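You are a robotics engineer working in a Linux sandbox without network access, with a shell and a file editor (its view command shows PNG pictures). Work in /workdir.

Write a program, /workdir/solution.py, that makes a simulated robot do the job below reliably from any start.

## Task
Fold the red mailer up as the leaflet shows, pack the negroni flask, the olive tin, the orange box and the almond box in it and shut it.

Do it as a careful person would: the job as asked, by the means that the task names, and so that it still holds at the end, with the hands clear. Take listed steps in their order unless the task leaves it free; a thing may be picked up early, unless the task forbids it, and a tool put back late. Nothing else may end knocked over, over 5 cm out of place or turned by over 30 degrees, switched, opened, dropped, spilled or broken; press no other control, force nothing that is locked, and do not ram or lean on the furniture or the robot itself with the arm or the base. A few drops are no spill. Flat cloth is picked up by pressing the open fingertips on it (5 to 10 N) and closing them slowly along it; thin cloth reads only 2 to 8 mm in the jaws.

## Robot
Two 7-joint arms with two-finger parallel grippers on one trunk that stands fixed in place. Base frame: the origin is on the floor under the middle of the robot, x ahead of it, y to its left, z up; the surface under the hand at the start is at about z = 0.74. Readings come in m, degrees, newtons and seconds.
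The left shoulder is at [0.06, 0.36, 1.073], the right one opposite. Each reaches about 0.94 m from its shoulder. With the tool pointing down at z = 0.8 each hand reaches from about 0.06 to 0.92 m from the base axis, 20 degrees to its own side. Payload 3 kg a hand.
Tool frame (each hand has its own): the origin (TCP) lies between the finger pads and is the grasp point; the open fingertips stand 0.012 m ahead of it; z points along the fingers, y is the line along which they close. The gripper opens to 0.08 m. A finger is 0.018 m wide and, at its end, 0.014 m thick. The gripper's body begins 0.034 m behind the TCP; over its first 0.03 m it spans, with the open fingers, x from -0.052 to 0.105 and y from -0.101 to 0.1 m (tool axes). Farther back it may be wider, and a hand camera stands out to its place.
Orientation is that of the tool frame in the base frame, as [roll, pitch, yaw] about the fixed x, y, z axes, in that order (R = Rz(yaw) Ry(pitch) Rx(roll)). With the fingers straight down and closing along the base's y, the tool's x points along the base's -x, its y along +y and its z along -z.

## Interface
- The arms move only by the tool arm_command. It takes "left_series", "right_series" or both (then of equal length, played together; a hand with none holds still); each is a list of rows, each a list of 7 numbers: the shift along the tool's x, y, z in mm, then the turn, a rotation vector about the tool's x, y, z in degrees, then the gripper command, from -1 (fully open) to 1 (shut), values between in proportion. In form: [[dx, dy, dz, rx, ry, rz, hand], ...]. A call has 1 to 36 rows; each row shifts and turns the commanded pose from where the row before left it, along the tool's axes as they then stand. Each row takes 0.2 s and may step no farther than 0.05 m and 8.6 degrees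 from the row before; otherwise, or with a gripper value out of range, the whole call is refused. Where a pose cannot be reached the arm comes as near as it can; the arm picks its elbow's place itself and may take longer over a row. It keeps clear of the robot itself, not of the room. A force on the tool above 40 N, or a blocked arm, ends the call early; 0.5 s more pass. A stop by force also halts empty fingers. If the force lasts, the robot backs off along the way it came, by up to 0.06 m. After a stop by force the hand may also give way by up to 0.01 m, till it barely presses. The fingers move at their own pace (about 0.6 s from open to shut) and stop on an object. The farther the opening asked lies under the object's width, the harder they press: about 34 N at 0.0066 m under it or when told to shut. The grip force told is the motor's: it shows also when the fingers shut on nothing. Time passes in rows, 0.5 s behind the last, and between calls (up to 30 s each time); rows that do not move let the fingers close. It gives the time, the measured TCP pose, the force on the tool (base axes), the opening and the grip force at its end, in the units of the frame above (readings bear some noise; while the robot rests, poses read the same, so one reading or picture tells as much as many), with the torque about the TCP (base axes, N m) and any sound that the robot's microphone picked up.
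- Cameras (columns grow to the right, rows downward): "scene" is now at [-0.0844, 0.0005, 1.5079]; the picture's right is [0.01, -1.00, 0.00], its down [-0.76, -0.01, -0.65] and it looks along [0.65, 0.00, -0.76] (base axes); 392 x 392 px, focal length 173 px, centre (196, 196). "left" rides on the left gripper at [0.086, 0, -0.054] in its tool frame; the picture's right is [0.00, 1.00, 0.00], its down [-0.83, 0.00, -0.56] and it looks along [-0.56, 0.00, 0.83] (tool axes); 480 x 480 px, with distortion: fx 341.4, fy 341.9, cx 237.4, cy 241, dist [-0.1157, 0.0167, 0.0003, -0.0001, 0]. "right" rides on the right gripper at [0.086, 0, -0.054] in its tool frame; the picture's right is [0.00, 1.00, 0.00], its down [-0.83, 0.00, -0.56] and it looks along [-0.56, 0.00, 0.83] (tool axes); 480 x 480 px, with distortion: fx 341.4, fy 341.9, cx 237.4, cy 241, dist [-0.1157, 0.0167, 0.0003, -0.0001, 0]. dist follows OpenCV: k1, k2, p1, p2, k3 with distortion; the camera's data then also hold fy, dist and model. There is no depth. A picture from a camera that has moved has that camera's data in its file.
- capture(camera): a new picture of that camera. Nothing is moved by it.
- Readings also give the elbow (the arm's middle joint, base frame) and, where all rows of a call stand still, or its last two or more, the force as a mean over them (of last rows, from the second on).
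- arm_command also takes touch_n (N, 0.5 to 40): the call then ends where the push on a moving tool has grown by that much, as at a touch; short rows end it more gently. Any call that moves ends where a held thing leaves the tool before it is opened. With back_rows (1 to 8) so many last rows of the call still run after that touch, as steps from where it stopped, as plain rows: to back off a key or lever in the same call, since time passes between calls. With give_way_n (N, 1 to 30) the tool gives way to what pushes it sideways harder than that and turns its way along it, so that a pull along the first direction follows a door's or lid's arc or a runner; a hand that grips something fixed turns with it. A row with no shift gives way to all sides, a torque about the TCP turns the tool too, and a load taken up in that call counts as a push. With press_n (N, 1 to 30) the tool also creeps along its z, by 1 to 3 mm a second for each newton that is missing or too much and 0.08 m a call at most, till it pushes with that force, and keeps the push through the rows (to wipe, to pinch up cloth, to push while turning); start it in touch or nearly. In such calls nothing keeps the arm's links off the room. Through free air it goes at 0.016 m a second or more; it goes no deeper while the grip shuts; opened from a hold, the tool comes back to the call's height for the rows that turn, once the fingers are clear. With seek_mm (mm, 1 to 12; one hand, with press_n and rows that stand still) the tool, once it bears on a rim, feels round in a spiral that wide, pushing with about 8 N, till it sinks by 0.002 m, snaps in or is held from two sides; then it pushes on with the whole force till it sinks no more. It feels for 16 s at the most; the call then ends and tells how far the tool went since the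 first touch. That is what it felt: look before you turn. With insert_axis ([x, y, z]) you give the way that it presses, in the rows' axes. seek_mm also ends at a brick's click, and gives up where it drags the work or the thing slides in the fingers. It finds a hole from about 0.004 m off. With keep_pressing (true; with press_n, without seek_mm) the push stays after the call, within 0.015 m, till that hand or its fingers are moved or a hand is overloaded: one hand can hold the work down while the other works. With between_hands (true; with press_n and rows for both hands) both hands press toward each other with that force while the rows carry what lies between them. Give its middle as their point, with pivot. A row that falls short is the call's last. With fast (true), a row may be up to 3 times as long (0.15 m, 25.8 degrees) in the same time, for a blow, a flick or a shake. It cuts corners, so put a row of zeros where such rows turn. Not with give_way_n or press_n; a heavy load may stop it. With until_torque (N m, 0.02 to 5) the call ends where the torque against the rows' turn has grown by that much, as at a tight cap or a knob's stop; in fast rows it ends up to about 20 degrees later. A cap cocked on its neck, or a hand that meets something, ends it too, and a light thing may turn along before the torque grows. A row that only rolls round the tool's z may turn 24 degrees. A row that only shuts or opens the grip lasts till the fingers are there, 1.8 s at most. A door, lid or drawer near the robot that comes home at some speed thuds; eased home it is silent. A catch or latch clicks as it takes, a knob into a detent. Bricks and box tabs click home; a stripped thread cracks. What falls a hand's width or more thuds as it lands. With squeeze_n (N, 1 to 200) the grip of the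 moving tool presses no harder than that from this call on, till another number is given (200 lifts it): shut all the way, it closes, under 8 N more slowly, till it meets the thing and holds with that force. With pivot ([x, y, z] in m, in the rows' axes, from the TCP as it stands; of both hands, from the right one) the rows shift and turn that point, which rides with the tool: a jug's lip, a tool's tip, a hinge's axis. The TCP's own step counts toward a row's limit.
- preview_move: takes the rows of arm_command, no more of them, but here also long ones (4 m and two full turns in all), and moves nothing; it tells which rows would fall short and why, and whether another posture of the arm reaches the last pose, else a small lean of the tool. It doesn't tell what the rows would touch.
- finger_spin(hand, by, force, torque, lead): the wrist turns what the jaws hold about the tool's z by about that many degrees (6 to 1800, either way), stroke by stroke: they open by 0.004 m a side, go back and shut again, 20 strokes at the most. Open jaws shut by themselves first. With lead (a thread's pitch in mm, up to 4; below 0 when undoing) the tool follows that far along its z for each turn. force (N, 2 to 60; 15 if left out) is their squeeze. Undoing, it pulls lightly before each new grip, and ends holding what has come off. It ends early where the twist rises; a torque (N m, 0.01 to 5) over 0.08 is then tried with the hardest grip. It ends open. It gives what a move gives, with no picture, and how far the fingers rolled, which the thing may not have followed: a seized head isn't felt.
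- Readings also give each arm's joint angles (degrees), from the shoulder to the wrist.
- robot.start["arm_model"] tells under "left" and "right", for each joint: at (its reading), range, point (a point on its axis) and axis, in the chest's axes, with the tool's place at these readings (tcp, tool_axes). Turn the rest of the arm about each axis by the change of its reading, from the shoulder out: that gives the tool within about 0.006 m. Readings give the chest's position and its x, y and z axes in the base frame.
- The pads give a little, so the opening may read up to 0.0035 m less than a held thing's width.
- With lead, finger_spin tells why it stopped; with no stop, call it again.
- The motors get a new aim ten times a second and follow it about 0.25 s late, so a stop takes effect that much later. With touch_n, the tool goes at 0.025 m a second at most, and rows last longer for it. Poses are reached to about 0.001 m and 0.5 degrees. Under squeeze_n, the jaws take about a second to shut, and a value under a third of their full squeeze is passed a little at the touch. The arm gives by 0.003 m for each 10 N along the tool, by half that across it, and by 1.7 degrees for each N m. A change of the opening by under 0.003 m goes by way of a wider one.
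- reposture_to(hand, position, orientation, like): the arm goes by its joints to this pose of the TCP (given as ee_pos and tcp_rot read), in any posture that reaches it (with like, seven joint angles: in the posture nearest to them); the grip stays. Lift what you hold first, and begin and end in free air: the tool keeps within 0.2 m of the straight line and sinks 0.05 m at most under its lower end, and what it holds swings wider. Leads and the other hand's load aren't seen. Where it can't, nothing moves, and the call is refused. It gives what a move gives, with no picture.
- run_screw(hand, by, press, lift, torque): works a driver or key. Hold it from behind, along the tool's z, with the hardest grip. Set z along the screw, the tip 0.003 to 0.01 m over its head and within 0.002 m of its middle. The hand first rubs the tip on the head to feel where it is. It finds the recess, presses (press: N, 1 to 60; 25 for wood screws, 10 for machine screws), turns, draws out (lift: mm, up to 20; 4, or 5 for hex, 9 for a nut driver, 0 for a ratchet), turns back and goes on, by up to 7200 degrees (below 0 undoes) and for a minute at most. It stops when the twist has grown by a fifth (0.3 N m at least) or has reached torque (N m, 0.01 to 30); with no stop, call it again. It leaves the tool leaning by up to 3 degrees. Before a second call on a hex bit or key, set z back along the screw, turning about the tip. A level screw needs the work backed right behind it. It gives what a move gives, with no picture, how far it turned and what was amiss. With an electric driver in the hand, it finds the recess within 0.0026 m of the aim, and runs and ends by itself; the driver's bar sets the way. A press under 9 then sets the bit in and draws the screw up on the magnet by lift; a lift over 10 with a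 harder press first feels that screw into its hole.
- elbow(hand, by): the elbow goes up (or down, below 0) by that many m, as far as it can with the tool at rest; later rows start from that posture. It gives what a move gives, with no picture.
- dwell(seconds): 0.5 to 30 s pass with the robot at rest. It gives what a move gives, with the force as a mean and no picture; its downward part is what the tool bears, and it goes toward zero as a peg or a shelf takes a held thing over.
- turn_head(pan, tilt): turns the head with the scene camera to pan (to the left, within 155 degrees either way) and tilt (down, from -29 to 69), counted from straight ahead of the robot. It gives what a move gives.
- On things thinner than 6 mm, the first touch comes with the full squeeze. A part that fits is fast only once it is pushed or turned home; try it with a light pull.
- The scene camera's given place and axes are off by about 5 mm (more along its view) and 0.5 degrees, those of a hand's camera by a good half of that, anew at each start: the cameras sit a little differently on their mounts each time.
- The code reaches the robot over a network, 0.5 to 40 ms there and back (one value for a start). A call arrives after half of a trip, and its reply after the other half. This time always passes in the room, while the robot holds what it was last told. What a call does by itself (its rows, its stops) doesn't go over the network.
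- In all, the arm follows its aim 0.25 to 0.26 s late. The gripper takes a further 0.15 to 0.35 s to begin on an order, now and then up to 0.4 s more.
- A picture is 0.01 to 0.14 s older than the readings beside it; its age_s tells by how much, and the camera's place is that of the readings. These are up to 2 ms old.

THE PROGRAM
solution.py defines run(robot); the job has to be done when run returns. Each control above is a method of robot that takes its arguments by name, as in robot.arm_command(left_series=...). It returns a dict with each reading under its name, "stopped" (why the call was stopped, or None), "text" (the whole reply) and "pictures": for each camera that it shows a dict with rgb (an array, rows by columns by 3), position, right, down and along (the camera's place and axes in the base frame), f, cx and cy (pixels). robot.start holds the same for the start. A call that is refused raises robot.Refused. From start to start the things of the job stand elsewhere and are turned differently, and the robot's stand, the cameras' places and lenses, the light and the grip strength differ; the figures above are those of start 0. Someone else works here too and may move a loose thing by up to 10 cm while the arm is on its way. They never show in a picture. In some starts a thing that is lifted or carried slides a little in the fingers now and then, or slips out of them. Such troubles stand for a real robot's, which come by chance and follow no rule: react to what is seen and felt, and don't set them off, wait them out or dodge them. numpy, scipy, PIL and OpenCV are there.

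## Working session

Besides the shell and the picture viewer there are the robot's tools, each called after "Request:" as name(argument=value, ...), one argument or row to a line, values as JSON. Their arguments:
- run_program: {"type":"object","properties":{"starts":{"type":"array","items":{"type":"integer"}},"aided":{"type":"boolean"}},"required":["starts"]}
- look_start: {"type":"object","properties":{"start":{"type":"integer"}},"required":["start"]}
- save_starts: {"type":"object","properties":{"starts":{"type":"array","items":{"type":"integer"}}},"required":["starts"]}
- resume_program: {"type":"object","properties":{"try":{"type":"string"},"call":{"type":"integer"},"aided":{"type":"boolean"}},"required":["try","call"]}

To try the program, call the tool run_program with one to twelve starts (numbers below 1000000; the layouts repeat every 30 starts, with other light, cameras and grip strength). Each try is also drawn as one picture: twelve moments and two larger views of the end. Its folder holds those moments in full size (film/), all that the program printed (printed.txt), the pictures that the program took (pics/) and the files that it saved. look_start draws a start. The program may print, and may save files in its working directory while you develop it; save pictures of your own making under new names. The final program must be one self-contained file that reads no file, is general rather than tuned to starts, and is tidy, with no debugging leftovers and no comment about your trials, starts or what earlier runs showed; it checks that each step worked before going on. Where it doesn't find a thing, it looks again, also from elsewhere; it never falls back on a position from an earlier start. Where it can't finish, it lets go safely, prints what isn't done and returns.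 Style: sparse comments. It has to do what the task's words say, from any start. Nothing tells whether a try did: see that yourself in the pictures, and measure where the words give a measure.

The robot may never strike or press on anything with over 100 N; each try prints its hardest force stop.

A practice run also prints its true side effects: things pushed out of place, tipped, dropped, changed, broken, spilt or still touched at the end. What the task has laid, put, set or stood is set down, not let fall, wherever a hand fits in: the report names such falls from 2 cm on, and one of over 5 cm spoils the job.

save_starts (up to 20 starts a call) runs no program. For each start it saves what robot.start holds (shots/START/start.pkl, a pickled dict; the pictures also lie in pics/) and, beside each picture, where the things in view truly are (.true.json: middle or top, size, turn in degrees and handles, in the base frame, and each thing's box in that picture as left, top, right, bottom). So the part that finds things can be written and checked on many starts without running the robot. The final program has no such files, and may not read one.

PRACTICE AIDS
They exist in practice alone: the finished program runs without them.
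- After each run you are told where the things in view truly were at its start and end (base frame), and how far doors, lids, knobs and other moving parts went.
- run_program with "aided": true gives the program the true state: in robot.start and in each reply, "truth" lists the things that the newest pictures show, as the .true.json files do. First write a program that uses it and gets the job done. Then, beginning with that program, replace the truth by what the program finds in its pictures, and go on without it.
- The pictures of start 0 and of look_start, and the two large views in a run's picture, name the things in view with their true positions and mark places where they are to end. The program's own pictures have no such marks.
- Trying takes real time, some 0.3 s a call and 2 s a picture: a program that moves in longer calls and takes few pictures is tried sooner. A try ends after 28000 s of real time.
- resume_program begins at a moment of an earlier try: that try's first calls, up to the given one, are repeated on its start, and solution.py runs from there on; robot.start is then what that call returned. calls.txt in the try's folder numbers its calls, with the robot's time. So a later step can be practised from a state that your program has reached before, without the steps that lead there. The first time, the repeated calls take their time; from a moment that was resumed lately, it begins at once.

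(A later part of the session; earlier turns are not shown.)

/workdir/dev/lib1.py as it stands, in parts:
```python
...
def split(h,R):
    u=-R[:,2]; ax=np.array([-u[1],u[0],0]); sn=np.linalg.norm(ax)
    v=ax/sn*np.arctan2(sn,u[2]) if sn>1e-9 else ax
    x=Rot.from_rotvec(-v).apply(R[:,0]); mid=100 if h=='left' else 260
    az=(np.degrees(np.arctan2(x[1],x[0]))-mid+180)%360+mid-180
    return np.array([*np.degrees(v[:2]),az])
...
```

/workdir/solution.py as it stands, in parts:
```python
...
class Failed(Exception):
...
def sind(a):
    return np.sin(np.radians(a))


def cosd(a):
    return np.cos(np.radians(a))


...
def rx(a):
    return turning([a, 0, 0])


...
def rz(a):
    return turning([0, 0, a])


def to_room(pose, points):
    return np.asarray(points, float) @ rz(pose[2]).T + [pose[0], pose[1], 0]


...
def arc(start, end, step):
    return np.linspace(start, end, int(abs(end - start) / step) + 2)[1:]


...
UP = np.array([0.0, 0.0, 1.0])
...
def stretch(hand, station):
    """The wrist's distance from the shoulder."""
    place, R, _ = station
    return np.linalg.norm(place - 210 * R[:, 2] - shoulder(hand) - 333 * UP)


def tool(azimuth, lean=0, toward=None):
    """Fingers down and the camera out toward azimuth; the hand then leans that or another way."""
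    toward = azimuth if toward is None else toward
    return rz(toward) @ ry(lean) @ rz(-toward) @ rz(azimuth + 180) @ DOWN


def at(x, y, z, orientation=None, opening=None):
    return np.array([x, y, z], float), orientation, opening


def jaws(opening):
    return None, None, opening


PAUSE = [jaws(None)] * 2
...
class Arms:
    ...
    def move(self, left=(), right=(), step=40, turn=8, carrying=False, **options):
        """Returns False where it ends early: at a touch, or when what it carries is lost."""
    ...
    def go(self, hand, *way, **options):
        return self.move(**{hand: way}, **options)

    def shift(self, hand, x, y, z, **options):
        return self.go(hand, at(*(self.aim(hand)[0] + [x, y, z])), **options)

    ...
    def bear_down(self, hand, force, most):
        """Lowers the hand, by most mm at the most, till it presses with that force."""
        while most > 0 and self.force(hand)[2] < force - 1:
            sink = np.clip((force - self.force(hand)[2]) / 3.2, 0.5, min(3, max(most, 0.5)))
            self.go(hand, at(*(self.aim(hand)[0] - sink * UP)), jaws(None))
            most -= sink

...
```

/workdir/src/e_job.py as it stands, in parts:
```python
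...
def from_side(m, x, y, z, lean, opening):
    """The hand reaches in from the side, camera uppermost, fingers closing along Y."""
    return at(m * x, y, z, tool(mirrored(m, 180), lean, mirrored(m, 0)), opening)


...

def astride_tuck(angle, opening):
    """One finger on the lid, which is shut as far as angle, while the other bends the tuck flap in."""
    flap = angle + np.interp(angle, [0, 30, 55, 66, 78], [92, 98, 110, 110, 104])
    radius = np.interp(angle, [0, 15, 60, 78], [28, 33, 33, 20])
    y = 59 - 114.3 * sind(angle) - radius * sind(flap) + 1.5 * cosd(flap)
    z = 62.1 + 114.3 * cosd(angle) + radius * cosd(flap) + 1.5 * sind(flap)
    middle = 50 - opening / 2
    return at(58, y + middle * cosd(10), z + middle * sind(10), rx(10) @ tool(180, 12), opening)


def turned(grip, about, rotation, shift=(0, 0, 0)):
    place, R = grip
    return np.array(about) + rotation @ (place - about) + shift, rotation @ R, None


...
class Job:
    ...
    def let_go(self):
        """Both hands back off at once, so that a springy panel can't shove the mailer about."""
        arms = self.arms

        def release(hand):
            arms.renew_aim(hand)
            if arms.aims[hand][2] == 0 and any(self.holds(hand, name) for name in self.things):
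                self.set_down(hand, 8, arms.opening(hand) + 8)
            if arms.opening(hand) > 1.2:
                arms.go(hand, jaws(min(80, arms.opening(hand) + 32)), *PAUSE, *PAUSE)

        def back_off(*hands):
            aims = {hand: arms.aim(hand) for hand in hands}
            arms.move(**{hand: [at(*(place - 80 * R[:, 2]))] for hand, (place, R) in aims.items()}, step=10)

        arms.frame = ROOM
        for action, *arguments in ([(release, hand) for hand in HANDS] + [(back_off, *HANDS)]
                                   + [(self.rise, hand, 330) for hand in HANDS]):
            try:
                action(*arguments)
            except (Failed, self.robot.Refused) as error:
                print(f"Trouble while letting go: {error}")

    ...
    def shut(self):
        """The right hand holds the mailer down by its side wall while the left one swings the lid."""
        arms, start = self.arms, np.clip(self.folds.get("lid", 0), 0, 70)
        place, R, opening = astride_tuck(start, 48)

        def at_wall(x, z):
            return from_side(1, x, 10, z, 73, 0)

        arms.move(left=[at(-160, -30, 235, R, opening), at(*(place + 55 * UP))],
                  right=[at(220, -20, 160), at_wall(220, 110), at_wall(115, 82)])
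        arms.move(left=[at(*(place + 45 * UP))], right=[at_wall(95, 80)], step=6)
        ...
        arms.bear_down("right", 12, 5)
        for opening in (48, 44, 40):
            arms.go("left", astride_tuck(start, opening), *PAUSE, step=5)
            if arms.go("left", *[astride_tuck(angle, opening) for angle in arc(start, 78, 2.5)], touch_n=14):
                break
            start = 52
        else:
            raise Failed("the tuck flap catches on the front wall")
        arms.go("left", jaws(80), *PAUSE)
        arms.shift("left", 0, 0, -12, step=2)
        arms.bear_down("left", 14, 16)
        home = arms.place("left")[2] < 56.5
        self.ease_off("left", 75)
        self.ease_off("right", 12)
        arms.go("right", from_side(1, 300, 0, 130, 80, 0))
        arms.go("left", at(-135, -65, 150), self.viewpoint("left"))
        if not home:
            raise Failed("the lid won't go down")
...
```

```bash
cd /workdir; for r in runs/100_start15{5,7,9}; do echo $r; sed -n '/== STEP 10/,$p' $r/trace.txt | cut -c1-170; done; grep -B14 -A22 "LET GO" runs/100_start159/trace.txt | cut -c1-200
```

```text
runs/100_start155
== STEP 10 shut the lid call 371 real 1007s robot 654s
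372 shut:1461 L[59 55 234]F[0 0 0]w48 R[115 11 83]F[0 -1 0]w0 box[0 -1 0]+0t0 
373 shut:1463 L[59 58 227]F[0 0 0]w48 R[96 10 80]F[0 0 0]w0 box[0 -1 0]+0t0 
374 shut:1464 R[95 10 71]F[0 1 0]w0 box[0 -1 0]+0t0 
375 shut:1465 R[95 10 71]F[1 -2 5]w0 box[0 -1 0]+0t0 
376 shut:1465 R[95 10 70]F[1 -3 12]w0 box[0 -1 0]+0t0 
377 shut:1467 L[58 56 183]F[1 -2 2]w48 R[95 11 70]F[1 -2 11]w0 box[0 -1 0]+0t0 l=-5 tf=97 
378 shut:1468 L[58 -30 73]F[0 -3 6]w49 R[95 11 70]F[1 -1 12]w0 box[0 0 0]+0t0 bw=91 l=76 tf=107 
379 shut:1473 L[59 -32 74]F[-1 0 0]w80 R[95 11 70]F[1 -2 12]w0 box[0 0 0]+0t0 tf=101 
380 shut:1474 L[58 -28 60]F[-1 0 4]w80 R[95 11 70]F[1 -1 11]w0 box[0 0 0]+0t0 l=84 tf=95 
381 shut:1475 L[58 -28 59]F[-1 -2 4]w80 R[95 11 70]F[1 -1 10]w0 box[0 0 0]+0t0 
382 shut:1475 L[58 -28 55]F[-1 -1 4]w80 R[95 11 70]F[0 -2 11]w0 box[0 0 0]+0t0 l=91 tf=88 
383 shut:1475 L[58 -28 54]F[-1 -4 9]w79 R[95 11 70]F[1 -1 11]w0 box[0 0 0]+0t0 
384 shut:1475 L[58 -28 54]F[0 -2 9]w80 R[95 11 70]F[1 0 11]w0 box[0 0 0]+0t0 
385 shut:1475 L[58 -28 54]F[-1 -4 14]w80 R[95 11 70]F[0 0 10]w0 box[0 0 0]+0t0 
386 ease_off:1085<shut:1477 L[57 -25 55]F[1 0 2]w80 R[95 11 70]F[0 0 12]w0 box[0 0 0]+0t0 
387 ease_off:1086<shut:1477 L[56 -25 125]F[0 0 0]w80 R[95 11 70]F[1 0 11]w0 box[0 0 0]+0t0 
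388 ease_off:1085<shut:1478 R[96 11 74]F[0 0 -1]w0 box[0 0 0]+0t0 
389 ease_off:1086<shut:1478 R[95 11 82]F[0 0 1]w0 box[0 0 0]+0t0 
390 shut:1479 R[298 1 129]F[0 1 0]w0 box[0 0 0]+0t0 
391 shut:1480 L[-134 -100 216]F[0 0 0]w0 box[0 0 0]+0t0 
 LOC 393 lid [60, 70, 88, 87] n=2 err[-0.7 0.6]-0.9 l=87 t=87
== DONE call 393 real 1065s robot 696s
runs/100_start157
== STEP 10 shut the lid call 433 real 1134s robot 772s
434 shut:1461 L[57 57 235]F[0 0 0]w48 R[114 12 82]F[0 0 0]w0 box[0 0 0]+0t0 
435 shut:1463 L[59 56 227]F[1 0 1]w48 R[95 9 80]F[1 0 0]w0 box[0 0 0]+0t0 
436 shut:1464 R[95 10 70]F[0 0 0]w0 box[0 0 0]+0t0 
437 shut:1465 R[96 10 69]F[0 -1 4]w0 box[0 0 0]+0t0 
438 shut:1465 R[95 10 69]F[1 -4 11]w0 box[0 0 0]+0t0 
439 shut:1467 L[58 55 183]F[2 -2 2]w48 R[95 10 69]F[2 -2 10]w0 box[0 0 0]+0t0 bw=88 l=-4 tf=97 
440 shut:1468 L[58 -30 74]F[-1 -5 6]w49 R[96 11 69]F[1 -1 8]w0 box[-1 0 0]+0t0 bw=90 l=77 tf=103 
441 shut:1473 L[58 -31 74]F[1 1 0]w80 R[96 11 69]F[2 -1 10]w0 box[-1 0 0]+0t0 tf=99 
442 shut:1474 L[58 -29 61]F[-1 0 3]w80 R[96 11 69]F[1 -2 9]w0 box[-1 0 0]+0t0 l=84 tf=95 
443 shut:1475 L[58 -29 57]F[-1 -2 3]w79 R[96 11 69]F[1 -1 10]w0 box[-1 0 0]+0t0 l=89 tf=91 
444 shut:1475 L[58 -29 55]F[-1 -1 3]w80 R[96 11 69]F[1 0 10]w0 box[-1 0 0]+0t0 l=92 tf=88 
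445 shut:1475 L[58 -29 54]F[-1 -3 8]w79 R[96 11 69]F[1 0 9]w0 box[-1 0 0]+0t0 
446 shut:1475 L[58 -29 54]F[-3 -4 11]w79 R[96 11 69]F[1 -1 9]w0 box[-1 0 0]+0t0 
447 shut:1475 L[58 -28 54]F[-2 -3 12]w79 R[96 11 69]F[1 2 9]w0 box[-1 0 0]+0t0 
448 shut:1475 L[58 -28 54]F[-3 -4 14]w79 R[96 11 69]F[1 0 10]w0 box[-1 0 0]+0t0 
449 ease_off:1085<shut:1477 L[58 -26 55]F[0 -2 2]w80 R[96 11 69]F[1 0 10]w0 box[-1 1 0]+0t0 
450 ease_off:1086<shut:1477 L[58 -24 125]F[0 1 0]w80 R[96 11 69]F[1 0 10]w0 box[-1 1 0]+0t0 
451 ease_off:1085<shut:1478 R[96 9 73]F[1 0 0]w0 box[-1 1 0]+0t0 
452 ease_off:1086<shut:1478 R[96 12 80]F[-1 1 0]w0 box[-1 1 0]+0t0 
453 shut:1479 R[300 0 131]F[1 -1 0]w0 box[-1 1 0]+0t0 
454 shut:1480 L[-134 -102 216]F[0 0 0]w0 box[-1 1 0]+0t0 
 LOC 456 lid [77, 80, 93, 93] n=2 err[-1.8 0.5]+0.2 l=88 t=85
== DONE call 456 real 1190s robot 814s
runs/100_start159
== STEP 10 shut the lid call 381 real 1049s robot 683s
382 shut:1461 L[59 56 236]F[1 -2 0]w48 R[115 9 83]F[1 0 0]w0 box[0 -1 0]+0t0 
383 shut:1463 L[58 57 226]F[1 -1 1]w48 R[94 10 79]F[0 0 0]w0 box[0 -1 0]+0t0 
384 shut:1464 R[95 11 71]F[1 0 -1]w0 box[0 -1 0]+0t0 
385 shut:1465 R[95 11 71]F[1 -3 8]w0 box[0 -1 0]+0t0 
386 shut:1465 R[95 11 71]F[1 -3 11]w0 box[0 -1 0]+0t0 
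387 shut:1467 L[58 55 181]F[-1 0 1]w48 R[95 11 71]F[1 -2 10]w0 box[0 -1 0]+0t0 bw=86 l=-4 tf=100 
388 shut:1468 L[58 18 171]F[1 1 1]w48 box[0 -1 0]+0t0 l=13 tf=93 
389 shut:1467 L[58 3 166]F[0 0 5]w50 box[-1 -2 0]-2t0 l=23 tf=60 STOP stopped in row 9 (left hand): the force on the tool passed its limit at 43 N (the readings
== LET GO Failed('stopped in row 9 (left hand): the force on the tool passed its limit at 43 N (the readings are from after the stop); the commanded pose is now the measu
391 release:786 L[596 -67 166]F[0 0 -1]w80 box[593 -8 0]-94t0 l=16 
392 let_go:796 L[579 -50 241]F[0 0 0]w80 R[602 -180 96]F[0 0 0]w0 box[592 -8 0]-95t0 l=12 
393 rise:889<let_go:796 L[578 -49 331]F[0 -1 0]w80 box[592 -8 0]-95t0 
394 rise:889<let_go:796 R[604 -182 330]F[0 0 0]w0 box[592 -8 0]-95t0 
395 take_stock:803 L[520 300 365]F[-1 1 0]w80 box[592 -8 0]-95t0 
396 take_stock:803 R[520 -299 365]F[-1 0 0]w0 box[592 -8 0]-95t0 
397 look_over_table:824 L[595 331 229]F[-1 -1 0]w0 R[596 -329 231]F[-1 0 -1]w0 box[592 -8 0]-95t0 
400 look_over_table:824 L[520 298 364]F[0 0 0]w0 R[519 -302 365]F[1 -1 -1]w0 box[592 -8 0]-95t0 
 LOC 402 lid [92, 92, 73, 72] n=2 err[-0.4 -1.8]-0.2 f=93 b=86 l=10 t=59
403 shut:1461 L[55 33 229]F[0 0 1]w48 R[115 11 82]F[1 1 0]w0 box[0 -2 0]-0t0 
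404 shut:1463 L[60 34 219]F[0 0 0]w48 R[95 10 80]F[0 0 0]w0 box[0 -2 0]-0t0 
405 shut:1464 R[96 12 69]F[-1 0 0]w0 box[-1 -1 0]-0t0 
406 shut:1465 R[96 11 69]F[1 -2 6]w0 box[-1 -1 0]-0t0 
407 shut:1465 R[96 11 69]F[1 -3 12]w0 box[-1 -1 0]-0t0 
408 shut:1467 L[59 33 173]F[0 -1 1]w48 R[96 11 69]F[0 -2 11]w0 box[-1 -1 0]-0t0 tf=97 
409 shut:1468 L[58 -27 73]F[2 -1 5]w51 R[96 12 69]F[0 -1 10]w0 box[-1 -1 0]-0t0 l=79 tf=104 
410 shut:1473 L[57 -27 74]F[1 0 0]w80 R[96 12 69]F[1 -1 9]w0 box[-2 -1 0]-0t0 tf=97 
411 shut:1474 L[57 -27 60]F[1 -2 4]w80 R[96 12 69]F[1 -1 9]w0 box[-2 -1 0]-0t0 l=88 tf=91 
412 shut:1475 L[57 -27 56]F[1 -1 3]w79 R[96 12 69]F[1 -1 11]w0 box[-2 -1 0]-0t0 l=92 tf=87 
413 shut:1475 L[57 -27 54]F[0 -2 4]w80 R[96 12 69]F[1 0 10]w0 box[-2 -1 0]-0t0 l=95 tf=84 
414 shut:1475 L[57 -27 54]F[-3 -4 8]w80 R[96 12 69]F[0 0 9]w0 box[-2 -1 0]-0t0 
415 shut:1475 L[57 -27 53]F[-3 -2 10]w80 R[96 12 69]F[1 0 9]w0 box[-1 -1 0]-0t0 
416 shut:1475 L[57 -27 53]F[-3 -3 12]w80 R[96 12 69]F[0 0 11]w0 box[-1 -1 0]-0t0 
417 shut:1475 L[57 -26 53]F[-4 -3 14]w80 R[96 12 69]F[1 0 9]w0 box[-1 -1 0]-0t0 
418 ease_off:1085<shut:1477 L[57 -26 54]F[0 -1 2]w80 R[96 12 69]F[1 0 10]w0 box[-1 -1 0]-0t0 
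419 ease_off:1086<shut:1477 L[57 -25 125]F[0 0 0]w80 R[96 12 69]F[0 2 9]w0 box[-1 -1 0]-0t0 
420 ease_off:1085<shut:1478 R[95 10 73]F[0 0 0]w0 box[-1 -1 0]-0t0 
421 ease_off:1086<shut:1478 R[96 13 80]F[0 0 0]w0 box[-1 -1 0]-0t0 
422 shut:1479 R[300 2 130]F[-1 0 0]w0 box[-1 -1 0]-0t0 
423 shut:1480 L[-136 -101 217]F[0 -1 0]w0 box[-1 -1 0]-0t0 
 LOC 425 lid [61, 80, 92, 92] n=2 err[-1.2 -1.7]+0.3 l=88 t=85
== DONE call 425 real 1159s robot 769s
376 ease_off:1086<fold_wing:1446 R[32 -15 56]F[0 0 0]w0 box[1 -2 0]+1t0 alm[-3 -2 29]t0 
377 fold_wing:1447 R[199 -71 148]F[-1 1 0]w0 box[1 -2 0]+1t0 llw=93 
378 look_at_box:1355 L[-219 -20 159]F[0 0 0]w70 box[1 -2 0]+1t0 
379 look_at_box:1356 L[-135 -100 216]F[1 1 0]w0 R[135 -99 217]F[0 0 0]w0 box[1 -2 0]+1t0 
 LOC 381 None [82] n=2 err[-0. -1.4]+0.3 b=87
== STEP 10 shut the lid call 381 real 1049s robot 683s
382 shut:1461 L[59 56 236]F[1 -2 0]w48 R[115 9 83]F[1 0 0]w0 box[0 -1 0]+0t0 
383 shut:1463 L[58 57 226]F[1 -1 1]w48 R[94 10 79]F[0 0 0]w0 box[0 -1 0]+0t0 
384 shut:1464 R[95 11 71]F[1 0 -1]w0 box[0 -1 0]+0t0 
385 shut:1465 R[95 11 71]F[1 -3 8]w0 box[0 -1 0]+0t0 
386 shut:1465 R[95 11 71]F[1 -3 11]w0 box[0 -1 0]+0t0 
387 shut:1467 L[58 55 181]F[-1 0 1]w48 R[95 11 71]F[1 -2 10]w0 box[0 -1 0]+0t0 bw=86 l=-4 tf=100 
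388 shut:1468 L[58 18 171]F[1 1 1]w48 box[0 -1 0]+0t0 l=13 tf=93 
389 shut:1467 L[58 3 166]F[0 0 5]w50 box[-1 -2 0]-2t0 l=23 tf=60 STOP stopped in row 9 (left hand): the force on the tool passed its limit at 43 N (the readings
== LET GO Failed('stopped in row 9 (left hand): the force on the tool passed its limit at 43 N (the readings are from after the stop); the commanded pose is now the measured one')
391 release:786 L[596 -67 166]F[0 0 -1]w80 box[593 -8 0]-94t0 l=16 
392 let_go:796 L[579 -50 241]F[0 0 0]w80 R[602 -180 96]F[0 0 0]w0 box[592 -8 0]-95t0 l=12 
393 rise:889<let_go:796 L[578 -49 331]F[0 -1 0]w80 box[592 -8 0]-95t0 
394 rise:889<let_go:796 R[604 -182 330]F[0 0 0]w0 box[592 -8 0]-95t0 
395 take_stock:803 L[520 300 365]F[-1 1 0]w80 box[592 -8 0]-95t0 
396 take_stock:803 R[520 -299 365]F[-1 0 0]w0 box[592 -8 0]-95t0 
397 look_over_table:824 L[595 331 229]F[-1 -1 0]w0 R[596 -329 231]F[-1 0 -1]w0 box[592 -8 0]-95t0 
400 look_over_table:824 L[520 298 364]F[0 0 0]w0 R[519 -302 365]F[1 -1 -1]w0 box[592 -8 0]-95t0 
 LOC 402 lid [92, 92, 73, 72] n=2 err[-0.4 -1.8]-0.2 f=93 b=86 l=10 t=59
403 shut:1461 L[55 33 229]F[0 0 1]w48 R[115 11 82]F[1 1 0]w0 box[0 -2 0]-0t0 
404 shut:1463 L[60 34 219]F[0 0 0]w48 R[95 10 80]F[0 0 0]w0 box[0 -2 0]-0t0 
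405 shut:1464 R[96 12 69]F[-1 0 0]w0 box[-1 -1 0]-0t0 
406 shut:1465 R[96 11 69]F[1 -2 6]w0 box[-1 -1 0]-0t0 
407 shut:1465 R[96 11 69]F[1 -3 12]w0 box[-1 -1 0]-0t0 
408 shut:1467 L[59 33 173]F[0 -1 1]w48 R[96 11 69]F[0 -2 11]w0 box[-1 -1 0]-0t0 tf=97 
409 shut:1468 L[58 -27 73]F[2 -1 5]w51 R[96 12 69]F[0 -1 10]w0 box[-1 -1 0]-0t0 l=79 tf=104 
410 shut:1473 L[57 -27 74]F[1 0 0]w80 R[96 12 69]F[1 -1 9]w0 box[-2 -1 0]-0t0 tf=97 
411 shut:1474 L[57 -27 60]F[1 -2 4]w80 R[96 12 69]F[1 -1 9]w0 box[-2 -1 0]-0t0 l=88 tf=91 
412 shut:1475 L[57 -27 56]F[1 -1 3]w79 R[96 12 69]F[1 -1 11]w0 box[-2 -1 0]-0t0 l=92 tf=87 
413 shut:1475 L[57 -27 54]F[0 -2 4]w80 R[96 12 69]F[1 0 10]w0 box[-2 -1 0]-0t0 l=95 tf=84 
414 shut:1475 L[57 -27 54]F[-3 -4 8]w80 R[96 12 69]F[0 0 9]w0 box[-2 -1 0]-0t0 
415 shut:1475 L[57 -27 53]F[-3 -2 10]w80 R[96 12 69]F[1 0 9]w0 box[-1 -1 0]-0t0 
```

```bash
cd /workdir; python3 - <<'E'
p='src/e_job.py'; s=open(p).read()
a=s.index('def astride_tuck'); b=s.index('def turned(')
s=s[:a]+'''def astride_tuck(angle, opening):
    """One finger behind the lid, which is shut as far as angle, while the other bends the tuck flap in."""
    flap = angle + np.interp(angle, [30, 55, 66, 78], [98, 110, 110, 104])
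    radius = np.interp(angle, [0, 10, 45, 60, 78], [28, 39, 38, 33, 20])
    y = 59 - 114.3 * sind(angle) - radius * sind(flap) + 1.5 * cosd(flap)
    z = 62.1 + 114.3 * cosd(angle) + radius * cosd(flap) + 1.5 * sind(flap)
    middle, tilt = 50 - opening / 2, np.interp(angle, [5, 40], [-8, 10])
    return at(58, y + middle * cosd(tilt), z + middle * sind(tilt), rx(tilt) @ tool(180, 12), opening)


'''+s[b:]
a=s.index('        arms, start = self.arms, np.clip(self.folds.get("lid", 0), 0, 70)'); b=s.index('        arms.go("left", jaws(80), *PAUSE)\n        arms.shift("left", 0, 0, -12')
s=s[:a]+'''        arms = self.arms
        start = np.clip(self.folds.get("lid", 0) + 1.5 * (self.folds["back"] - 90), -10, 52)
        place, R, _ = astride_tuck(start, 48)

        def at_wall(x, z):
            return from_side(1, x, 10, z, 73, 0)

        def swing(begin, end, opening):
            arms.bear_down("right", 11, 5)
            arms.go("left", astride_tuck(begin, opening), *PAUSE, step=5)
            return arms.go("left", *[astride_tuck(a, opening) for a in arc(begin, end, 2.5)], touch_n=14)

        arms.move(left=[at(-160, -30, 235, R, 48), at(*(place + 60 * UP))],
                  right=[at(220, -20, 160), at_wall(220, 110), at_wall(115, 82)])
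        arms.move(left=[at(*(place + 45 * UP))], right=[at_wall(95, 80)], step=6)
        arms.go("right", at_wall(95, 66), step=2, touch_n=4)
        if not (swing(start, 52, 48) and any(swing(52, 78, opening) for opening in (48, 44, 40))):
            raise Failed("the lid catches on its way down")
'''+s[b:]
open(p,'w').write(s)
E
cat > dev/sum.py <<'E'
import sys,glob,re,collections
# sum.py PREFIX  : per call site the largest force, plus stops and troubles
W=collections.defaultdict(list)
for d in sorted(sum([glob.glob(f'/workdir/runs/{p}*') for p in sys.argv[1:]],[])):
    try: L=open(d+'/trace.txt').read().splitlines()
    except OSError: continue
    name=d.split('/')[-1]
    for l in L:
        if 'STOP' in l or 'LET GO' in l or 'FAILED' in l or 'out of reach' in l: print(name,l[:190])
        m=re.match(r'\d+ (\S+) ',l)
        if m:
            f=max([sum(int(v)**2 for v in g.split())**.5 for g in re.findall(r'F\[([-\d ]+)\]',l)]+[0])
            W[m[1]].append((f,name))
        m=re.match(r' LOC (\d+) (.*?) \[([\d, ]+)\] n=(\d+) (.*)',l)
        if m:
            q=max(map(int,m[3].split(',')))
            e=re.match(r'err\[(\S+) +(\S+) *\]([-+][\d.]+)',m[5])
            if q<70 or int(m[4])>2 or (e and (max(abs(float(e[1])),abs(float(e[2])))>2.5 or abs(float(e[3]))>1.2)): print(name,l[:150])
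for k,v in W.items():
    if max(v)[0]>19: print(k,'n',len(v),'max %.0f %s'%max(v),'median %.0f'%sorted(v)[len(v)//2][0])
E
python3 dev/sum.py 100; SCENE=0 dev/b; python3 - <<'E'
exec(open('/workdir/solution.py').read().split('# ======== DEV')[0])
for a in (-8,0,10,20,30,45,52,60,70,78):
    p,R,o=astride_tuck(a,48); st=(to_room((630,-10,-90),p),rz(-90)@R,0); print(a,p.round(),round(stretch('left',st)))
E
grep -h "edge" runs/100*/printed.txt | head
```

```text
100_start155 244 close_side:1300 R[122 77 128]F[-1 0 0]w0 box[-2 -3 1]-1t0 liw=58 rlw=1 STOP stopped in row 3 (left hand): the held thing left the tool; the commanded pose is now the 
100_start157 256 close_side:1300 R[121 76 128]F[0 1 -1]w0 box[-7 -2 1]-3t0 liw=55 lwt=90 STOP stopped in row 2 (left hand): the held thing left the tool; the commanded pose is now the 
100_start157 331 bring:947<lay_in:1367 R[35 3 80]F[1 0 0]w0 box[-1 0 0]-0t0 STOP stopped in row 8 (right hand): the held thing left the tool; the commanded pose is now the
100_start159 238 close_side:1299 L[-85 -6 28]F[0 0 0]w26 box[1 -2 1]-2t0 liw=56 lwt=99 STOP stopped in row 9 (left hand): the held thing left the tool; the commanded pose is now the 
100_start159 389 shut:1467 L[58 3 166]F[0 0 5]w50 box[-1 -2 0]-2t0 l=23 tf=60 STOP stopped in row 9 (left hand): the force on the tool passed its limit at 43 N (the readings
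100_start159 == LET GO Failed('stopped in row 9 (left hand): the force on the tool passed its limit at 43 N (the readings are from after the stop); the commanded pose is now the measured one')
fold_front:1103 n 4 max 19 100_start157 median 18
fold_front:1104 n 4 max 21 100_start155 median 20
fold_front:1106 n 4 max 19 100_start157 median 18
hold_flat:1080<fold_back:1187 n 4 max 20 100_start159 median 16
hold_flat:1081<fold_back:1187 n 6 max 21 100_start157 median 21
fold_back:1192 n 4 max 21 100_start155 median 20
fold_back:1193 n 4 max 20 100_start157 median 20
fold_back:1194 n 4 max 21 100_start157 median 21
fold_back:1200 n 4 max 23 100_start157 median 22
-8 [ 58.  73. 173.] 775
0 [ 58.  57. 170.] 761
10 [ 58.  27. 162.] 728
20 [ 58.  11. 153.] 698
30 [ 58.  -3. 141.] 670
45 [ 58. -16. 115.] 645
52 [ 58. -19. 104.] 644
60 [ 58. -22.  92.] 642
70 [ 58. -25.  80.] 640
78 [ 58. -28.  70.] 639
```

Request:
run_program(
  starts=[166,167,168,169,171,172],
  aided=true,
)

```text
start 166: the program ran to its end; ended at 677 s after 376 calls; force stops 0; side effects: none; picture: runs/101_start166/film.png
truly, at the start (base frame, m): red mailer middle [0.484, -0.067, 0.741], turned -89.0 degrees; negroni flask middle [0.538, 0.268, 0.749], turned 165.0 degrees; red mailer inside top [0.488, -0.067, 0.743], turned -89.0 degrees; olive tin middle [0.625, 0.176, 0.749], turned -91.0 degrees; orange box middle [0.506, -0.338, 0.749], turned -160.0 degrees; almond box middle [0.475, -0.489, 0.75], turned -18.0 degrees; red mailer right inner wall middle [0.486, -0.26, 0.741], turned to 0.0 degrees (shut 90.0, open 0.0); red mailer right wall top middle [0.486, -0.227, 0.741], turned to 0.0 degrees (shut 90.0, open 0.0); red mailer right outer wall middle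 [0.486, -0.195, 0.741], turned to -0.0 degrees (shut 90.0, open 0.0); red mailer right back ear middle [0.573, -0.187, 0.741], turned to 0.0 degrees (shut 90.0, open 0.0); red mailer left inner wall middle [0.483, 0.127, 0.741], turned to 0.0 degrees (shut 90.0, open 0.0); red mailer right front ear middle [0.398, -0.188, 0.741], turned to -0.0 degrees (shut 90.0, open 0.0); red mailer left wall top middle [0.483, 0.094, 0.741], turned to 0.0 degrees (shut 90.0, open 0.0); red mailer right lid wing middle [0.662, -0.174, 0.741], turned to 0.0 degrees (shut 90.0, open 0.0); red mailer left outer wall middle [0.483, 0.061, 0.741], turned to -0.0 degrees (shut 90.0, open 0.0); red mailer left back ear middle [0.57, 0.055, 0.741], turned to 0.0 degrees (shut 90.0, open 0.0)
truly, at the end (base frame, m): red mailer middle [0.571, -0.007, 0.741], turned -92.0 degrees; red mailer left wall top middle [0.574, 0.088, 0.801], turned to 82.1 degrees (shut 90.0, open 0.0); red mailer left lid wing middle [0.574, 0.078, 0.776], turned to 93.1 degrees (shut 90.0, open 0.0); red mailer left outer wall middle [0.574, 0.091, 0.771], turned to 89.6 degrees (shut 90.0, open 0.0); red mailer left inner wall middle [0.574, 0.084, 0.772], turned to 97.2 degrees (shut 90.0, open 0.0); red mailer right wall top middle [0.568, -0.102, 0.801], turned to 81.0 degrees (shut 90.0, open 0.0); red mailer right outer wall middle [0.568, -0.106, 0.771], turned to 89.6 degrees (shut 90.0, open 0.0); red mailer lid middle [0.572, -0.007, 0.798], turned to 91.3 degrees (shut 90.0, open 0.0); red mailer right inner wall middle [0.568, -0.099, 0.773], turned to 98.2 degrees (shut 90.0, open 0.0); red mailer front wall middle [0.512, -0.006, 0.771], turned to 89.2 degrees (shut 90.0, open 0.0); red mailer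 tuck flap middle [0.515, -0.006, 0.77], turned to 88.3 degrees (shut 90.0, open 0.0); red mailer back wall middle [0.63, -0.009, 0.771], turned to 91.0 degrees (shut 90.0, open 0.0); leaflet middle [0.902, -0.105, 0.873], turned -93.0 degrees
truly, parts that move: red mailer right inner wall turns from 90 (shut) to 0 (open) degrees: 0 at the start, 0 to 108.2 on the way, 98.2 at the end; red mailer right wall top turns from 90 (shut) to 0 (open) degrees: 0 at the start, 0 to 97.6 on the way, 81 at the end; red mailer right outer wall turns from 90 (shut) to 0 (open) degrees: -0 at the start, -0.5 to 90.5 on the way, 89.6 at the end; red mailer right back ear turns from 90 (shut) to 0 (open) degrees: 0 at the start, -31.6 to 141.5 on the way, 89.5 at the end; red mailer left inner wall turns from 90 (shut) to 0 (open) degrees: 0 at the start, 0 to 102.1 on the way, 97.2 at the end; red mailer right front ear turns from 90 (shut) to 0 (open) degrees: -0 at the start, -60.2 to 152.2 on the way, 89.5 at the end; red mailer left wall top turns from 90 (shut) to 0 (open) degrees: 0 at the start, 0 to 98.1 on the way, 82.1 at the end; red mailer right lid wing turns from 90 (shut) to 0 (open) degrees: 0 at the start, 0 to 172 on the way, 93.3 at the end

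start 167: the program ran to its end; ended at 688 s after 383 calls; force stops 0; side effects: none; picture: runs/101_start167/film.png
truly, at the start (base frame, m): red mailer middle [0.614, -0.158, 0.741], turned -89.0 degrees; negroni flask middle [0.583, 0.148, 0.749], turned 19.0 degrees; red mailer inside top [0.618, -0.158, 0.743], turned -89.0 degrees; olive tin middle [0.763, 0.081, 0.749], turned 68.0 degrees; orange box middle [0.796, -0.448, 0.749], turned -156.0 degrees; almond box middle [0.692, -0.44, 0.75], turned 15.0 degrees; red mailer right front ear middle [0.53, -0.281, 0.741], turned to -0.0 degrees (shut 90.0, open 0.0); red mailer right wall top middle [0.618, -0.319, 0.741], turned to 0.0 degrees (shut 90.0, open 0.0); red mailer right inner wall middle [0.618, -0.351, 0.741], turned to 0.0 degrees (shut 90.0, open 0.0); red mailer right outer wall middle [0.617, -0.286, 0.741], turned to -0.0 degrees (shut 90.0, open 0.0); red mailer front wall middle [0.526, -0.16, 0.741], turned to 0.0 degrees (shut 90.0, open 0.0); red mailer left inner wall middle [0.61, 0.035, 0.741], turned to 0.0 degrees (shut 90.0, open 0.0); red mailer left wall top middle [0.611, 0.003, 0.741], turned to 0.0 degrees (shut 90.0, open 0.0); red mailer left outer wall middle [0.612, -0.03, 0.741], turned to -0.0 degrees (shut 90.0, open 0.0); red mailer left front ear middle [0.525, -0.039, 0.741], turned to -0.0 degrees (shut 90.0, open 0.0); red mailer right back ear middle [0.704, -0.277, 0.741], turned to 0.0 degrees (shut 90.0, open 0.0)
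truly, at the end (base frame, m): red mailer middle [0.591, -0.011, 0.741], turned -91.0 degrees; red mailer left wall top middle [0.593, 0.084, 0.801], turned to 82.5 degrees (shut 90.0, open 0.0); red mailer left lid wing middle [0.593, 0.075, 0.776], turned to 93.4 degrees (shut 90.0, open 0.0); red mailer left outer wall middle [0.593, 0.088, 0.771], turned to 89.6 degrees (shut 90.0, open 0.0); red mailer left inner wall middle [0.593, 0.08, 0.772], turned to 96.8 degrees (shut 90.0, open 0.0); red mailer right wall top middle [0.589, -0.106, 0.801], turned to 80.6 degrees (shut 90.0, open 0.0); red mailer right outer wall middle [0.589, -0.109, 0.771], turned to 89.6 degrees (shut 90.0, open 0.0); red mailer lid middle [0.592, -0.011, 0.798], turned to 91.8 degrees (shut 90.0, open 0.0); red mailer front wall middle [0.532, -0.01, 0.771], turned to 89.3 degrees (shut 90.0, open 0.0); red mailer tuck flap middle [0.535, -0.01, 0.77], turned to 87.6 degrees (shut 90.0, open 0.0); red mailer right lid wing middle [0.59, -0.097, 0.776], turned to 93.6 degrees (shut 90.0, open 0.0); red mailer back wall middle [0.65, -0.012, 0.771], turned to 90.5 degrees (shut 90.0, open 0.0)
truly, parts that move: red mailer right front ear turns from 90 (shut) to 0 (open) degrees: -0 at the start, -60.1 to 148.6 on the way, 89.5 at the end; red mailer right wall top turns from 90 (shut) to 0 (open) degrees: 0 at the start, 0 to 97.7 on the way, 80.6 at the end; red mailer right inner wall turns from 90 (shut) to 0 (open) degrees: 0 at the start, 0 to 109.5 on the way, 98.6 at the end; red mailer right outer wall turns from 90 (shut) to 0 (open) degrees: -0 at the start, -1.3 to 90.5 on the way, 89.6 at the end; red mailer front wall turns from 90 (shut) to 0 (open) degrees: 0 at the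 start, 0 to 156.3 on the way, 89.3 at the end; red mailer left inner wall turns from 90 (shut) to 0 (open) degrees: 0 at the start, 0 to 108.8 on the way, 96.8 at the end; red mailer left wall top turns from 90 (shut) to 0 (open) degrees: 0 at the start, -0.1 to 97.5 on the way, 82.5 at the end; red mailer left outer wall turns from 90 (shut) to 0 (open) degrees: -0 at the start, -1.3 to 90.4 on the way, 89.6 at the end

start 168: the program ran to its end; ended at 724 s after 407 calls; force stops 0; side effects: none; picture: runs/101_start168/film.png
truly, at the start (base frame, m): red mailer middle [0.525, -0.013, 0.741], turned -118.0 degrees; negroni flask middle [0.436, 0.285, 0.749], turned -116.0 degrees; red mailer inside top [0.529, -0.015, 0.743], turned -118.0 degrees; olive tin middle [0.523, 0.274, 0.749], turned -105.0 degrees; orange box middle [0.414, -0.34, 0.749], turned -151.0 degrees; almond box middle [0.652, -0.284, 0.75], turned -75.0 degrees; red mailer left inner wall middle [0.617, 0.157, 0.741], turned to 0.0 degrees (shut 90.0, open 0.0); red mailer left front ear middle [0.506, 0.134, 0.741], turned to -0.0 degrees (shut 90.0, open 0.0); red mailer left wall top middle [0.601, 0.128, 0.741], turned to 0.0 degrees (shut 90.0, open 0.0); red mailer right lid wing middle [0.629, -0.193, 0.741], turned to 0.0 degrees (shut 90.0, open 0.0); red mailer left outer wall middle [0.586, 0.099, 0.741], turned to -0.0 degrees (shut 90.0, open 0.0); red mailer right back ear middle [0.544, -0.161, 0.741], turned to 0.0 degrees (shut 90.0, open 0.0); red mailer left back ear middle [0.659, 0.052, 0.741], turned to 0.0 degrees (shut 90.0, open 0.0); red mailer lid middle [0.679, -0.097, 0.741], turned to -0.0 degrees (shut 90.0, open 0.0); red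 mailer tuck flap middle [0.753, -0.136, 0.741], turned to -0.0 degrees (shut 90.0, open 0.0); red mailer front wall middle [0.447, 0.028, 0.741], turned to 0.0 degrees (shut 90.0, open 0.0)
truly, at the end (base frame, m): red mailer left wall top middle [0.574, 0.087, 0.801], turned to 81.4 degrees (shut 90.0, open 0.0); red mailer left lid wing middle [0.574, 0.078, 0.776], turned to 93.4 degrees (shut 90.0, open 0.0); red mailer left outer wall middle [0.574, 0.09, 0.771], turned to 89.6 degrees (shut 90.0, open 0.0); red mailer left inner wall middle [0.574, 0.083, 0.773], turned to 97.8 degrees (shut 90.0, open 0.0); red mailer right wall top middle [0.569, -0.103, 0.801], turned to 81.5 degrees (shut 90.0, open 0.0); red mailer right outer wall middle [0.569, -0.106, 0.771], turned to 89.6 degrees (shut 90.0, open 0.0); red mailer lid middle [0.572, -0.008, 0.798], turned to 91.6 degrees (shut 90.0, open 0.0); red mailer front wall middle [0.512, -0.006, 0.771], turned to 89.1 degrees (shut 90.0, open 0.0); red mailer tuck flap middle [0.515, -0.007, 0.77], turned to 87.9 degrees (shut 90.0, open 0.0); red mailer right inner wall middle [0.569, -0.099, 0.772], turned to 97.8 degrees (shut 90.0, open 0.0); red mailer back wall middle [0.63, -0.01, 0.771], turned to 90.7 degrees (shut 90.0, open 0.0); leaflet middle [0.895, 0.032, 0.873], turned -86.0 degrees
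truly, parts that move: red mailer left inner wall turns from 90 (shut) to 0 (open) degrees: 0 at the start, 0 to 103.7 on the way, 97.8 at the end; red mailer left front ear turns from 90 (shut) to 0 (open) degrees: -0 at the start, -56.6 to 149 on the way, 89.5 at the end; red mailer left wall top turns from 90 (shut) to 0 (open) degrees: 0 at the start, -0.1 to 98.1 on the way, 81.4 at the end; red mailer right lid wing turns from 90 (shut) to 0 (open) degrees: 0 at the start, 0 to 172 on the way, 92.7 at the end; red mailer left outer wall turns from 90 (shut) to 0 (open) degrees: -0 at the start, -1.1 to 90.4 on the way, 89.6 at the end; red mailer right back ear turns from 90 (shut) to 0 (open) degrees: 0 at the start, -32.2 to 142.3 on the way, 89.5 at the end; red mailer left back ear turns from 90 (shut) to 0 (open) degrees: 0 at the start, -32.2 to 149.1 on the way, 89.5 at the end; red mailer lid turns from 90 (shut) to 0 (open) degrees: -0 at the start, -2.9 to 91.6 on the way, 91.6 at the end

start 169: the program ran to its end; ended at 714 s after 390 calls; force stops 0; side effects: none; picture: runs/101_start169/film.png
truly, at the start (base frame, m): red mailer middle [0.624, -0.098, 0.741], turned 138.0 degrees; negroni flask middle [0.548, 0.144, 0.749], turned 168.0 degrees; red mailer inside top [0.621, -0.101, 0.743], turned 138.0 degrees; olive tin middle [0.628, 0.234, 0.749], turned -155.0 degrees; orange box middle [0.727, -0.369, 0.749], turned -159.0 degrees; almond box middle [0.581, -0.451, 0.75], turned 57.0 degrees; red mailer tuck flap middle [0.451, -0.29, 0.741], turned to -0.0 degrees (shut 90.0, open 0.0); red mailer right inner wall middle [0.48, 0.032, 0.741], turned to 0.0 degrees (shut 90.0, open 0.0); red mailer right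 wall top middle [0.504, 0.01, 0.741], turned to 0.0 degrees (shut 90.0, open 0.0); red mailer left lid wing middle [0.586, -0.302, 0.741], turned to 0.0 degrees (shut 90.0, open 0.0); red mailer right outer wall middle [0.529, -0.012, 0.741], turned to -0.0 degrees (shut 90.0, open 0.0); red mailer lid middle [0.506, -0.228, 0.741], turned to -0.0 degrees (shut 90.0, open 0.0); red mailer right front ear middle [0.592, 0.048, 0.741], turned to -0.0 degrees (shut 90.0, open 0.0); red mailer right back ear middle [0.476, -0.081, 0.741], turned to 0.0 degrees (shut 90.0, open 0.0); red mailer left back ear middle [0.655, -0.243, 0.741], turned to 0.0 degrees (shut 90.0, open 0.0); red mailer back wall middle [0.564, -0.163, 0.741], turned to -0.0 degrees (shut 90.0, open 0.0)
truly, at the end (base frame, m): red mailer middle [0.576, -0.003, 0.741], turned -90.0 degrees; red mailer left wall top middle [0.576, 0.092, 0.801], turned to 82.5 degrees (shut 90.0, open 0.0); red mailer left lid wing middle [0.577, 0.082, 0.776], turned to 93.2 degrees (shut 90.0, open 0.0); red mailer left outer wall middle [0.576, 0.095, 0.771], turned to 89.6 degrees (shut 90.0, open 0.0); red mailer left inner wall middle [0.576, 0.088, 0.772], turned to 96.8 degrees (shut 90.0, open 0.0); red mailer right wall top middle [0.576, -0.099, 0.801], turned to 81.2 degrees (shut 90.0, open 0.0); red mailer right outer wall middle [0.576, -0.102, 0.771], turned to 89.6 degrees (shut 90.0, open 0.0); red mailer lid middle [0.577, -0.003, 0.798], turned to 92.0 degrees (shut 90.0, open 0.0); red mailer front wall middle [0.517, -0.003, 0.771], turned to 89.2 degrees (shut 90.0, open 0.0); red mailer tuck flap middle [0.52, -0.003, 0.77], turned to 87.5 degrees (shut 90.0, open 0.0); red mailer back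 wall middle [0.635, -0.003, 0.771], turned to 90.3 degrees (shut 90.0, open 0.0); leaflet middle [0.958, -0.147, 0.873], turned -91.0 degrees
truly, parts that move: red mailer tuck flap turns from 90 (shut) to 0 (open) degrees: -0 at the start, -0 to 116.8 on the way, 87.5 at the end; red mailer right inner wall turns from 90 (shut) to 0 (open) degrees: 0 at the start, 0 to 109.1 on the way, 98 at the end; red mailer right wall top turns from 90 (shut) to 0 (open) degrees: 0 at the start, 0 to 98.4 on the way, 81.2 at the end; red mailer left lid wing turns from 90 (shut) to 0 (open) degrees: 0 at the start, -10 to 172 on the way, 93.2 at the end; red mailer right outer wall turns from 90 (shut) to 0 (open) degrees: -0 at the start, -0.5 to 90.5 on the way, 89.6 at the end; red mailer lid turns from 90 (shut) to 0 (open) degrees: -0 at the start, -4.2 to 92 on the way, 92 at the end; red mailer right front ear turns from 90 (shut) to 0 (open) degrees: -0 at the start, -60.1 to 149.3 on the way, 89.5 at the end; red mailer right back ear turns from 90 (shut) to 0 (open) degrees: 0 at the start, -32.2 to 139.7 on the way, 89.5 at the end
Trouble: the lid catches on its way down

start 171: the program ran to its end; ended at 667 s after 376 calls; force stops 0; side effects: none; picture: runs/101_start171/film.png
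truly, at the start (base frame, m): red mailer middle [0.565, -0.113, 0.741], turned -109.0 degrees; negroni flask middle [0.532, 0.224, 0.749], turned 40.0 degrees; red mailer inside top [0.568, -0.115, 0.743], turned -109.0 degrees; olive tin middle [0.709, 0.163, 0.749], turned -68.0 degrees; orange box middle [0.777, -0.347, 0.749], turned 61.0 degrees; almond box middle [0.589, -0.538, 0.75], turned 15.0 degrees; red mailer right inner wall middle [0.502, -0.296, 0.741], turned to 0.0 degrees (shut 90.0, open 0.0); red mailer right wall top middle [0.512, -0.266, 0.741], turned to 0.0 degrees (shut 90.0, open 0.0); red mailer right outer wall middle [0.523, -0.235, 0.741], turned to -0.0 degrees (shut 90.0, open 0.0); red mailer right back ear middle [0.608, -0.256, 0.741], turned to 0.0 degrees (shut 90.0, open 0.0); red mailer right front ear middle [0.443, -0.2, 0.741], turned to -0.0 degrees (shut 90.0, open 0.0); red mailer left inner wall middle [0.627, 0.069, 0.741], turned to 0.0 degrees (shut 90.0, open 0.0); red mailer left wall top middle [0.617, 0.039, 0.741], turned to 0.0 degrees (shut 90.0, open 0.0); red mailer left front ear middle [0.521, 0.029, 0.741], turned to -0.0 degrees (shut 90.0, open 0.0); red mailer left outer wall middle [0.606, 0.008, 0.741], turned to -0.0 degrees (shut 90.0, open 0.0); red mailer right lid wing middle [0.696, -0.274, 0.741], turned to 0.0 degrees (shut 90.0, open 0.0)
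truly, at the end (base frame, m): red mailer middle [0.596, -0.007, 0.741], turned -91.0 degrees; red mailer left wall top middle [0.598, 0.088, 0.801], turned to 81.9 degrees (shut 90.0, open 0.0); red mailer left front ear middle [0.564, 0.088, 0.771], turned to 89.5 degrees (shut 90.0, open 0.0); red mailer left lid wing middle [0.6, 0.078, 0.776], turned to 93.0 degrees (shut 90.0, open 0.0); red mailer left outer wall middle [0.598, 0.091, 0.771], turned to 89.6 degrees (shut 90.0, open 0.0); red mailer left inner wall middle [0.598, 0.084, 0.772], turned to 97.4 degrees (shut 90.0, open 0.0); red mailer right wall top middle [0.594, -0.103, 0.801], turned to 81.0 degrees (shut 90.0, open 0.0); red mailer right outer wall middle [0.594, -0.106, 0.771], turned to 89.6 degrees (shut 90.0, open 0.0); red mailer lid middle [0.598, -0.007, 0.798], turned to 93.0 degrees (shut 90.0, open 0.0); red mailer right inner wall middle [0.595, -0.099, 0.773], turned to 98.2 degrees (shut 90.0, open 0.0); red mailer front wall middle [0.536, -0.006, 0.771], turned to 88.2 degrees (shut 90.0, open 0.0); red mailer tuck flap middle [0.541, -0.006, 0.77], turned to 86.3 degrees (shut 90.0, open 0.0); red mailer right lid wing middle [0.597, -0.093, 0.776], turned to 92.9 degrees (shut 90.0, open 0.0); red mailer back wall middle [0.655, -0.008, 0.771], turned to 89.3 degrees (shut 90.0, open 0.0); leaflet middle [0.986, -0.214, 0.873], turned -94.0 degrees
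truly, parts that move: red mailer right inner wall turns from 90 (shut) to 0 (open) degrees: 0 at the start, 0 to 109.5 on the way, 98.2 at the end; red mailer right wall top turns from 90 (shut) to 0 (open) degrees: 0 at the start, 0 to 97.8 on the way, 81 at the end; red mailer right outer wall turns from 90 (shut) to 0 (open) degrees: -0 at the start, -0.8 to 90.5 on the way, 89.6 at the end; red mailer right back ear turns from 90 (shut) to 0 (open) degrees: 0 at the start, -34.8 to 143.2 on the way, 89.5 at the end; red mailer right front ear turns from 90 (shut) to 0 (open) degrees: -0 at the start, -60.2 to 149.1 on the way, 89.5 at the end; red mailer left inner wall turns from 90 (shut) to 0 (open) degrees: 0 at the start, 0 to 106 on the way, 97.4 at the end; red mailer left wall top turns from 90 (shut) to 0 (open) degrees: 0 at the start, 0 to 98.4 on the way, 81.9 at the end; red mailer left front ear turns from 90 (shut) to 0 (open) degrees: -0 at the start, -60.4 to 149.6 on the way, 89.5 at the end

start 172: the program ran to its end; ended at 1079 s after 679 calls; force stops 1, the hardest at 40 N; side effects: none; picture: runs/101_start172/film.png
truly, at the start (base frame, m): red mailer middle [0.557, -0.022, 0.741], turned -168.0 degrees; negroni flask middle [0.416, 0.326, 0.749], turned 128.0 degrees; red mailer inside top [0.558, -0.026, 0.743], turned -168.0 degrees; olive tin middle [0.64, 0.281, 0.749], turned -6.0 degrees; orange box middle [0.397, -0.212, 0.749], turned 54.0 degrees; almond box middle [0.386, -0.331, 0.75], turned 0.0 degrees; red mailer tuck flap middle [0.612, -0.275, 0.741], turned to -0.0 degrees (shut 90.0, open 0.0); red mailer lid middle [0.594, -0.194, 0.741], turned to -0.0 degrees (shut 90.0, open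 0.0); red mailer right lid wing middle [0.488, -0.218, 0.741], turned to 0.0 degrees (shut 90.0, open 0.0); red mailer left lid wing middle [0.7, -0.172, 0.741], turned to 0.0 degrees (shut 90.0, open 0.0); red mailer back wall middle [0.576, -0.109, 0.741], turned to -0.0 degrees (shut 90.0, open 0.0); red mailer left front ear middle [0.657, 0.089, 0.741], turned to -0.0 degrees (shut 90.0, open 0.0); red mailer right back ear middle [0.457, -0.133, 0.741], turned to 0.0 degrees (shut 90.0, open 0.0); red mailer left back ear middle [0.694, -0.082, 0.741], turned to 0.0 degrees (shut 90.0, open 0.0); red mailer front wall middle [0.538, 0.064, 0.741], turned to 0.0 degrees (shut 90.0, open 0.0); red mailer left outer wall middle [0.682, 0.005, 0.741], turned to -0.0 degrees (shut 90.0, open 0.0)
truly, at the end (base frame, m): red mailer middle [0.574, 0.119, 0.741], turned -80.0 degrees; negroni flask middle [0.568, 0.165, 0.752], turned -163.0 degrees; red mailer inside top [0.578, 0.119, 0.743], turned -80.0 degrees; olive tin middle [0.571, 0.159, 0.771], turned 15.0 degrees; orange box middle [0.583, 0.082, 0.752], turned 9.0 degrees; almond box middle [0.605, -0.181, 0.75], turned 6.0 degrees; red mailer tuck flap middle [0.621, 0.127, 0.94], turned to 0.6 degrees (shut 90.0, open 0.0); red mailer left lid wing middle [0.61, 0.236, 0.859], turned to 1.1 degrees (shut 90.0, open 0.0); red mailer lid middle [0.63, 0.129, 0.857], turned to 10.5 degrees (shut 90.0, open 0.0); red mailer left wall top middle [0.557, 0.212, 0.801], turned to 80.9 degrees (shut 90.0, open 0.0); red mailer left outer wall middle [0.556, 0.216, 0.771], turned to 89.6 degrees (shut 90.0, open 0.0); red mailer left inner wall middle [0.558, 0.209, 0.773], turned to 98.3 degrees (shut 90.0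, open 0.0); red mailer right lid wing middle [0.647, 0.021, 0.858], turned to 6.8 degrees (shut 90.0, open 0.0)
truly, parts that move: red mailer tuck flap turns from 90 (shut) to 0 (open) degrees: -0 at the start, -0 to 7.1 on the way, 0.6 at the end; red mailer lid turns from 90 (shut) to 0 (open) degrees: -0 at the start, -0 to 26.6 on the way, 10.5 at the end; red mailer right lid wing turns from 90 (shut) to 0 (open) degrees: 0 at the start, 0 to 20.5 on the way, 6.8 at the end; red mailer left lid wing turns from 90 (shut) to 0 (open) degrees: 0 at the start, -13.3 to 1.5 on the way, 1.1 at the end; red mailer back wall turns from 90 (shut) to 0 (open) degrees: -0 at the start, -0.4 to 150.9 on the way, 85.8 at the end; red mailer left front ear turns from 90 (shut) to 0 (open) degrees: -0 at the start, -4 to 148.5 on the way, 89.5 at the end; red mailer right back ear turns from 90 (shut) to 0 (open) degrees: 0 at the start, -35.1 to 146.3 on the way, 89.5 at the end; red mailer left back ear turns from 90 (shut) to 0 (open) degrees: 0 at the start, -35.1 to 148.3 on the way, 89.5 at the end
Trouble: the left hand fell short of its aim
Trouble while letting go: the left hand fell short of its aim
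Trouble: stopped in row 7 (right hand): the force on the tool passed its limit at 40 N (the readings are from after the stop); the commanded pose is now the measured one
Trouble: the orange box won't go in
Trouble: the orange box won't go in
Trouble: the almond box won't go in
FAILED pack the four things the almond box won't go in
```

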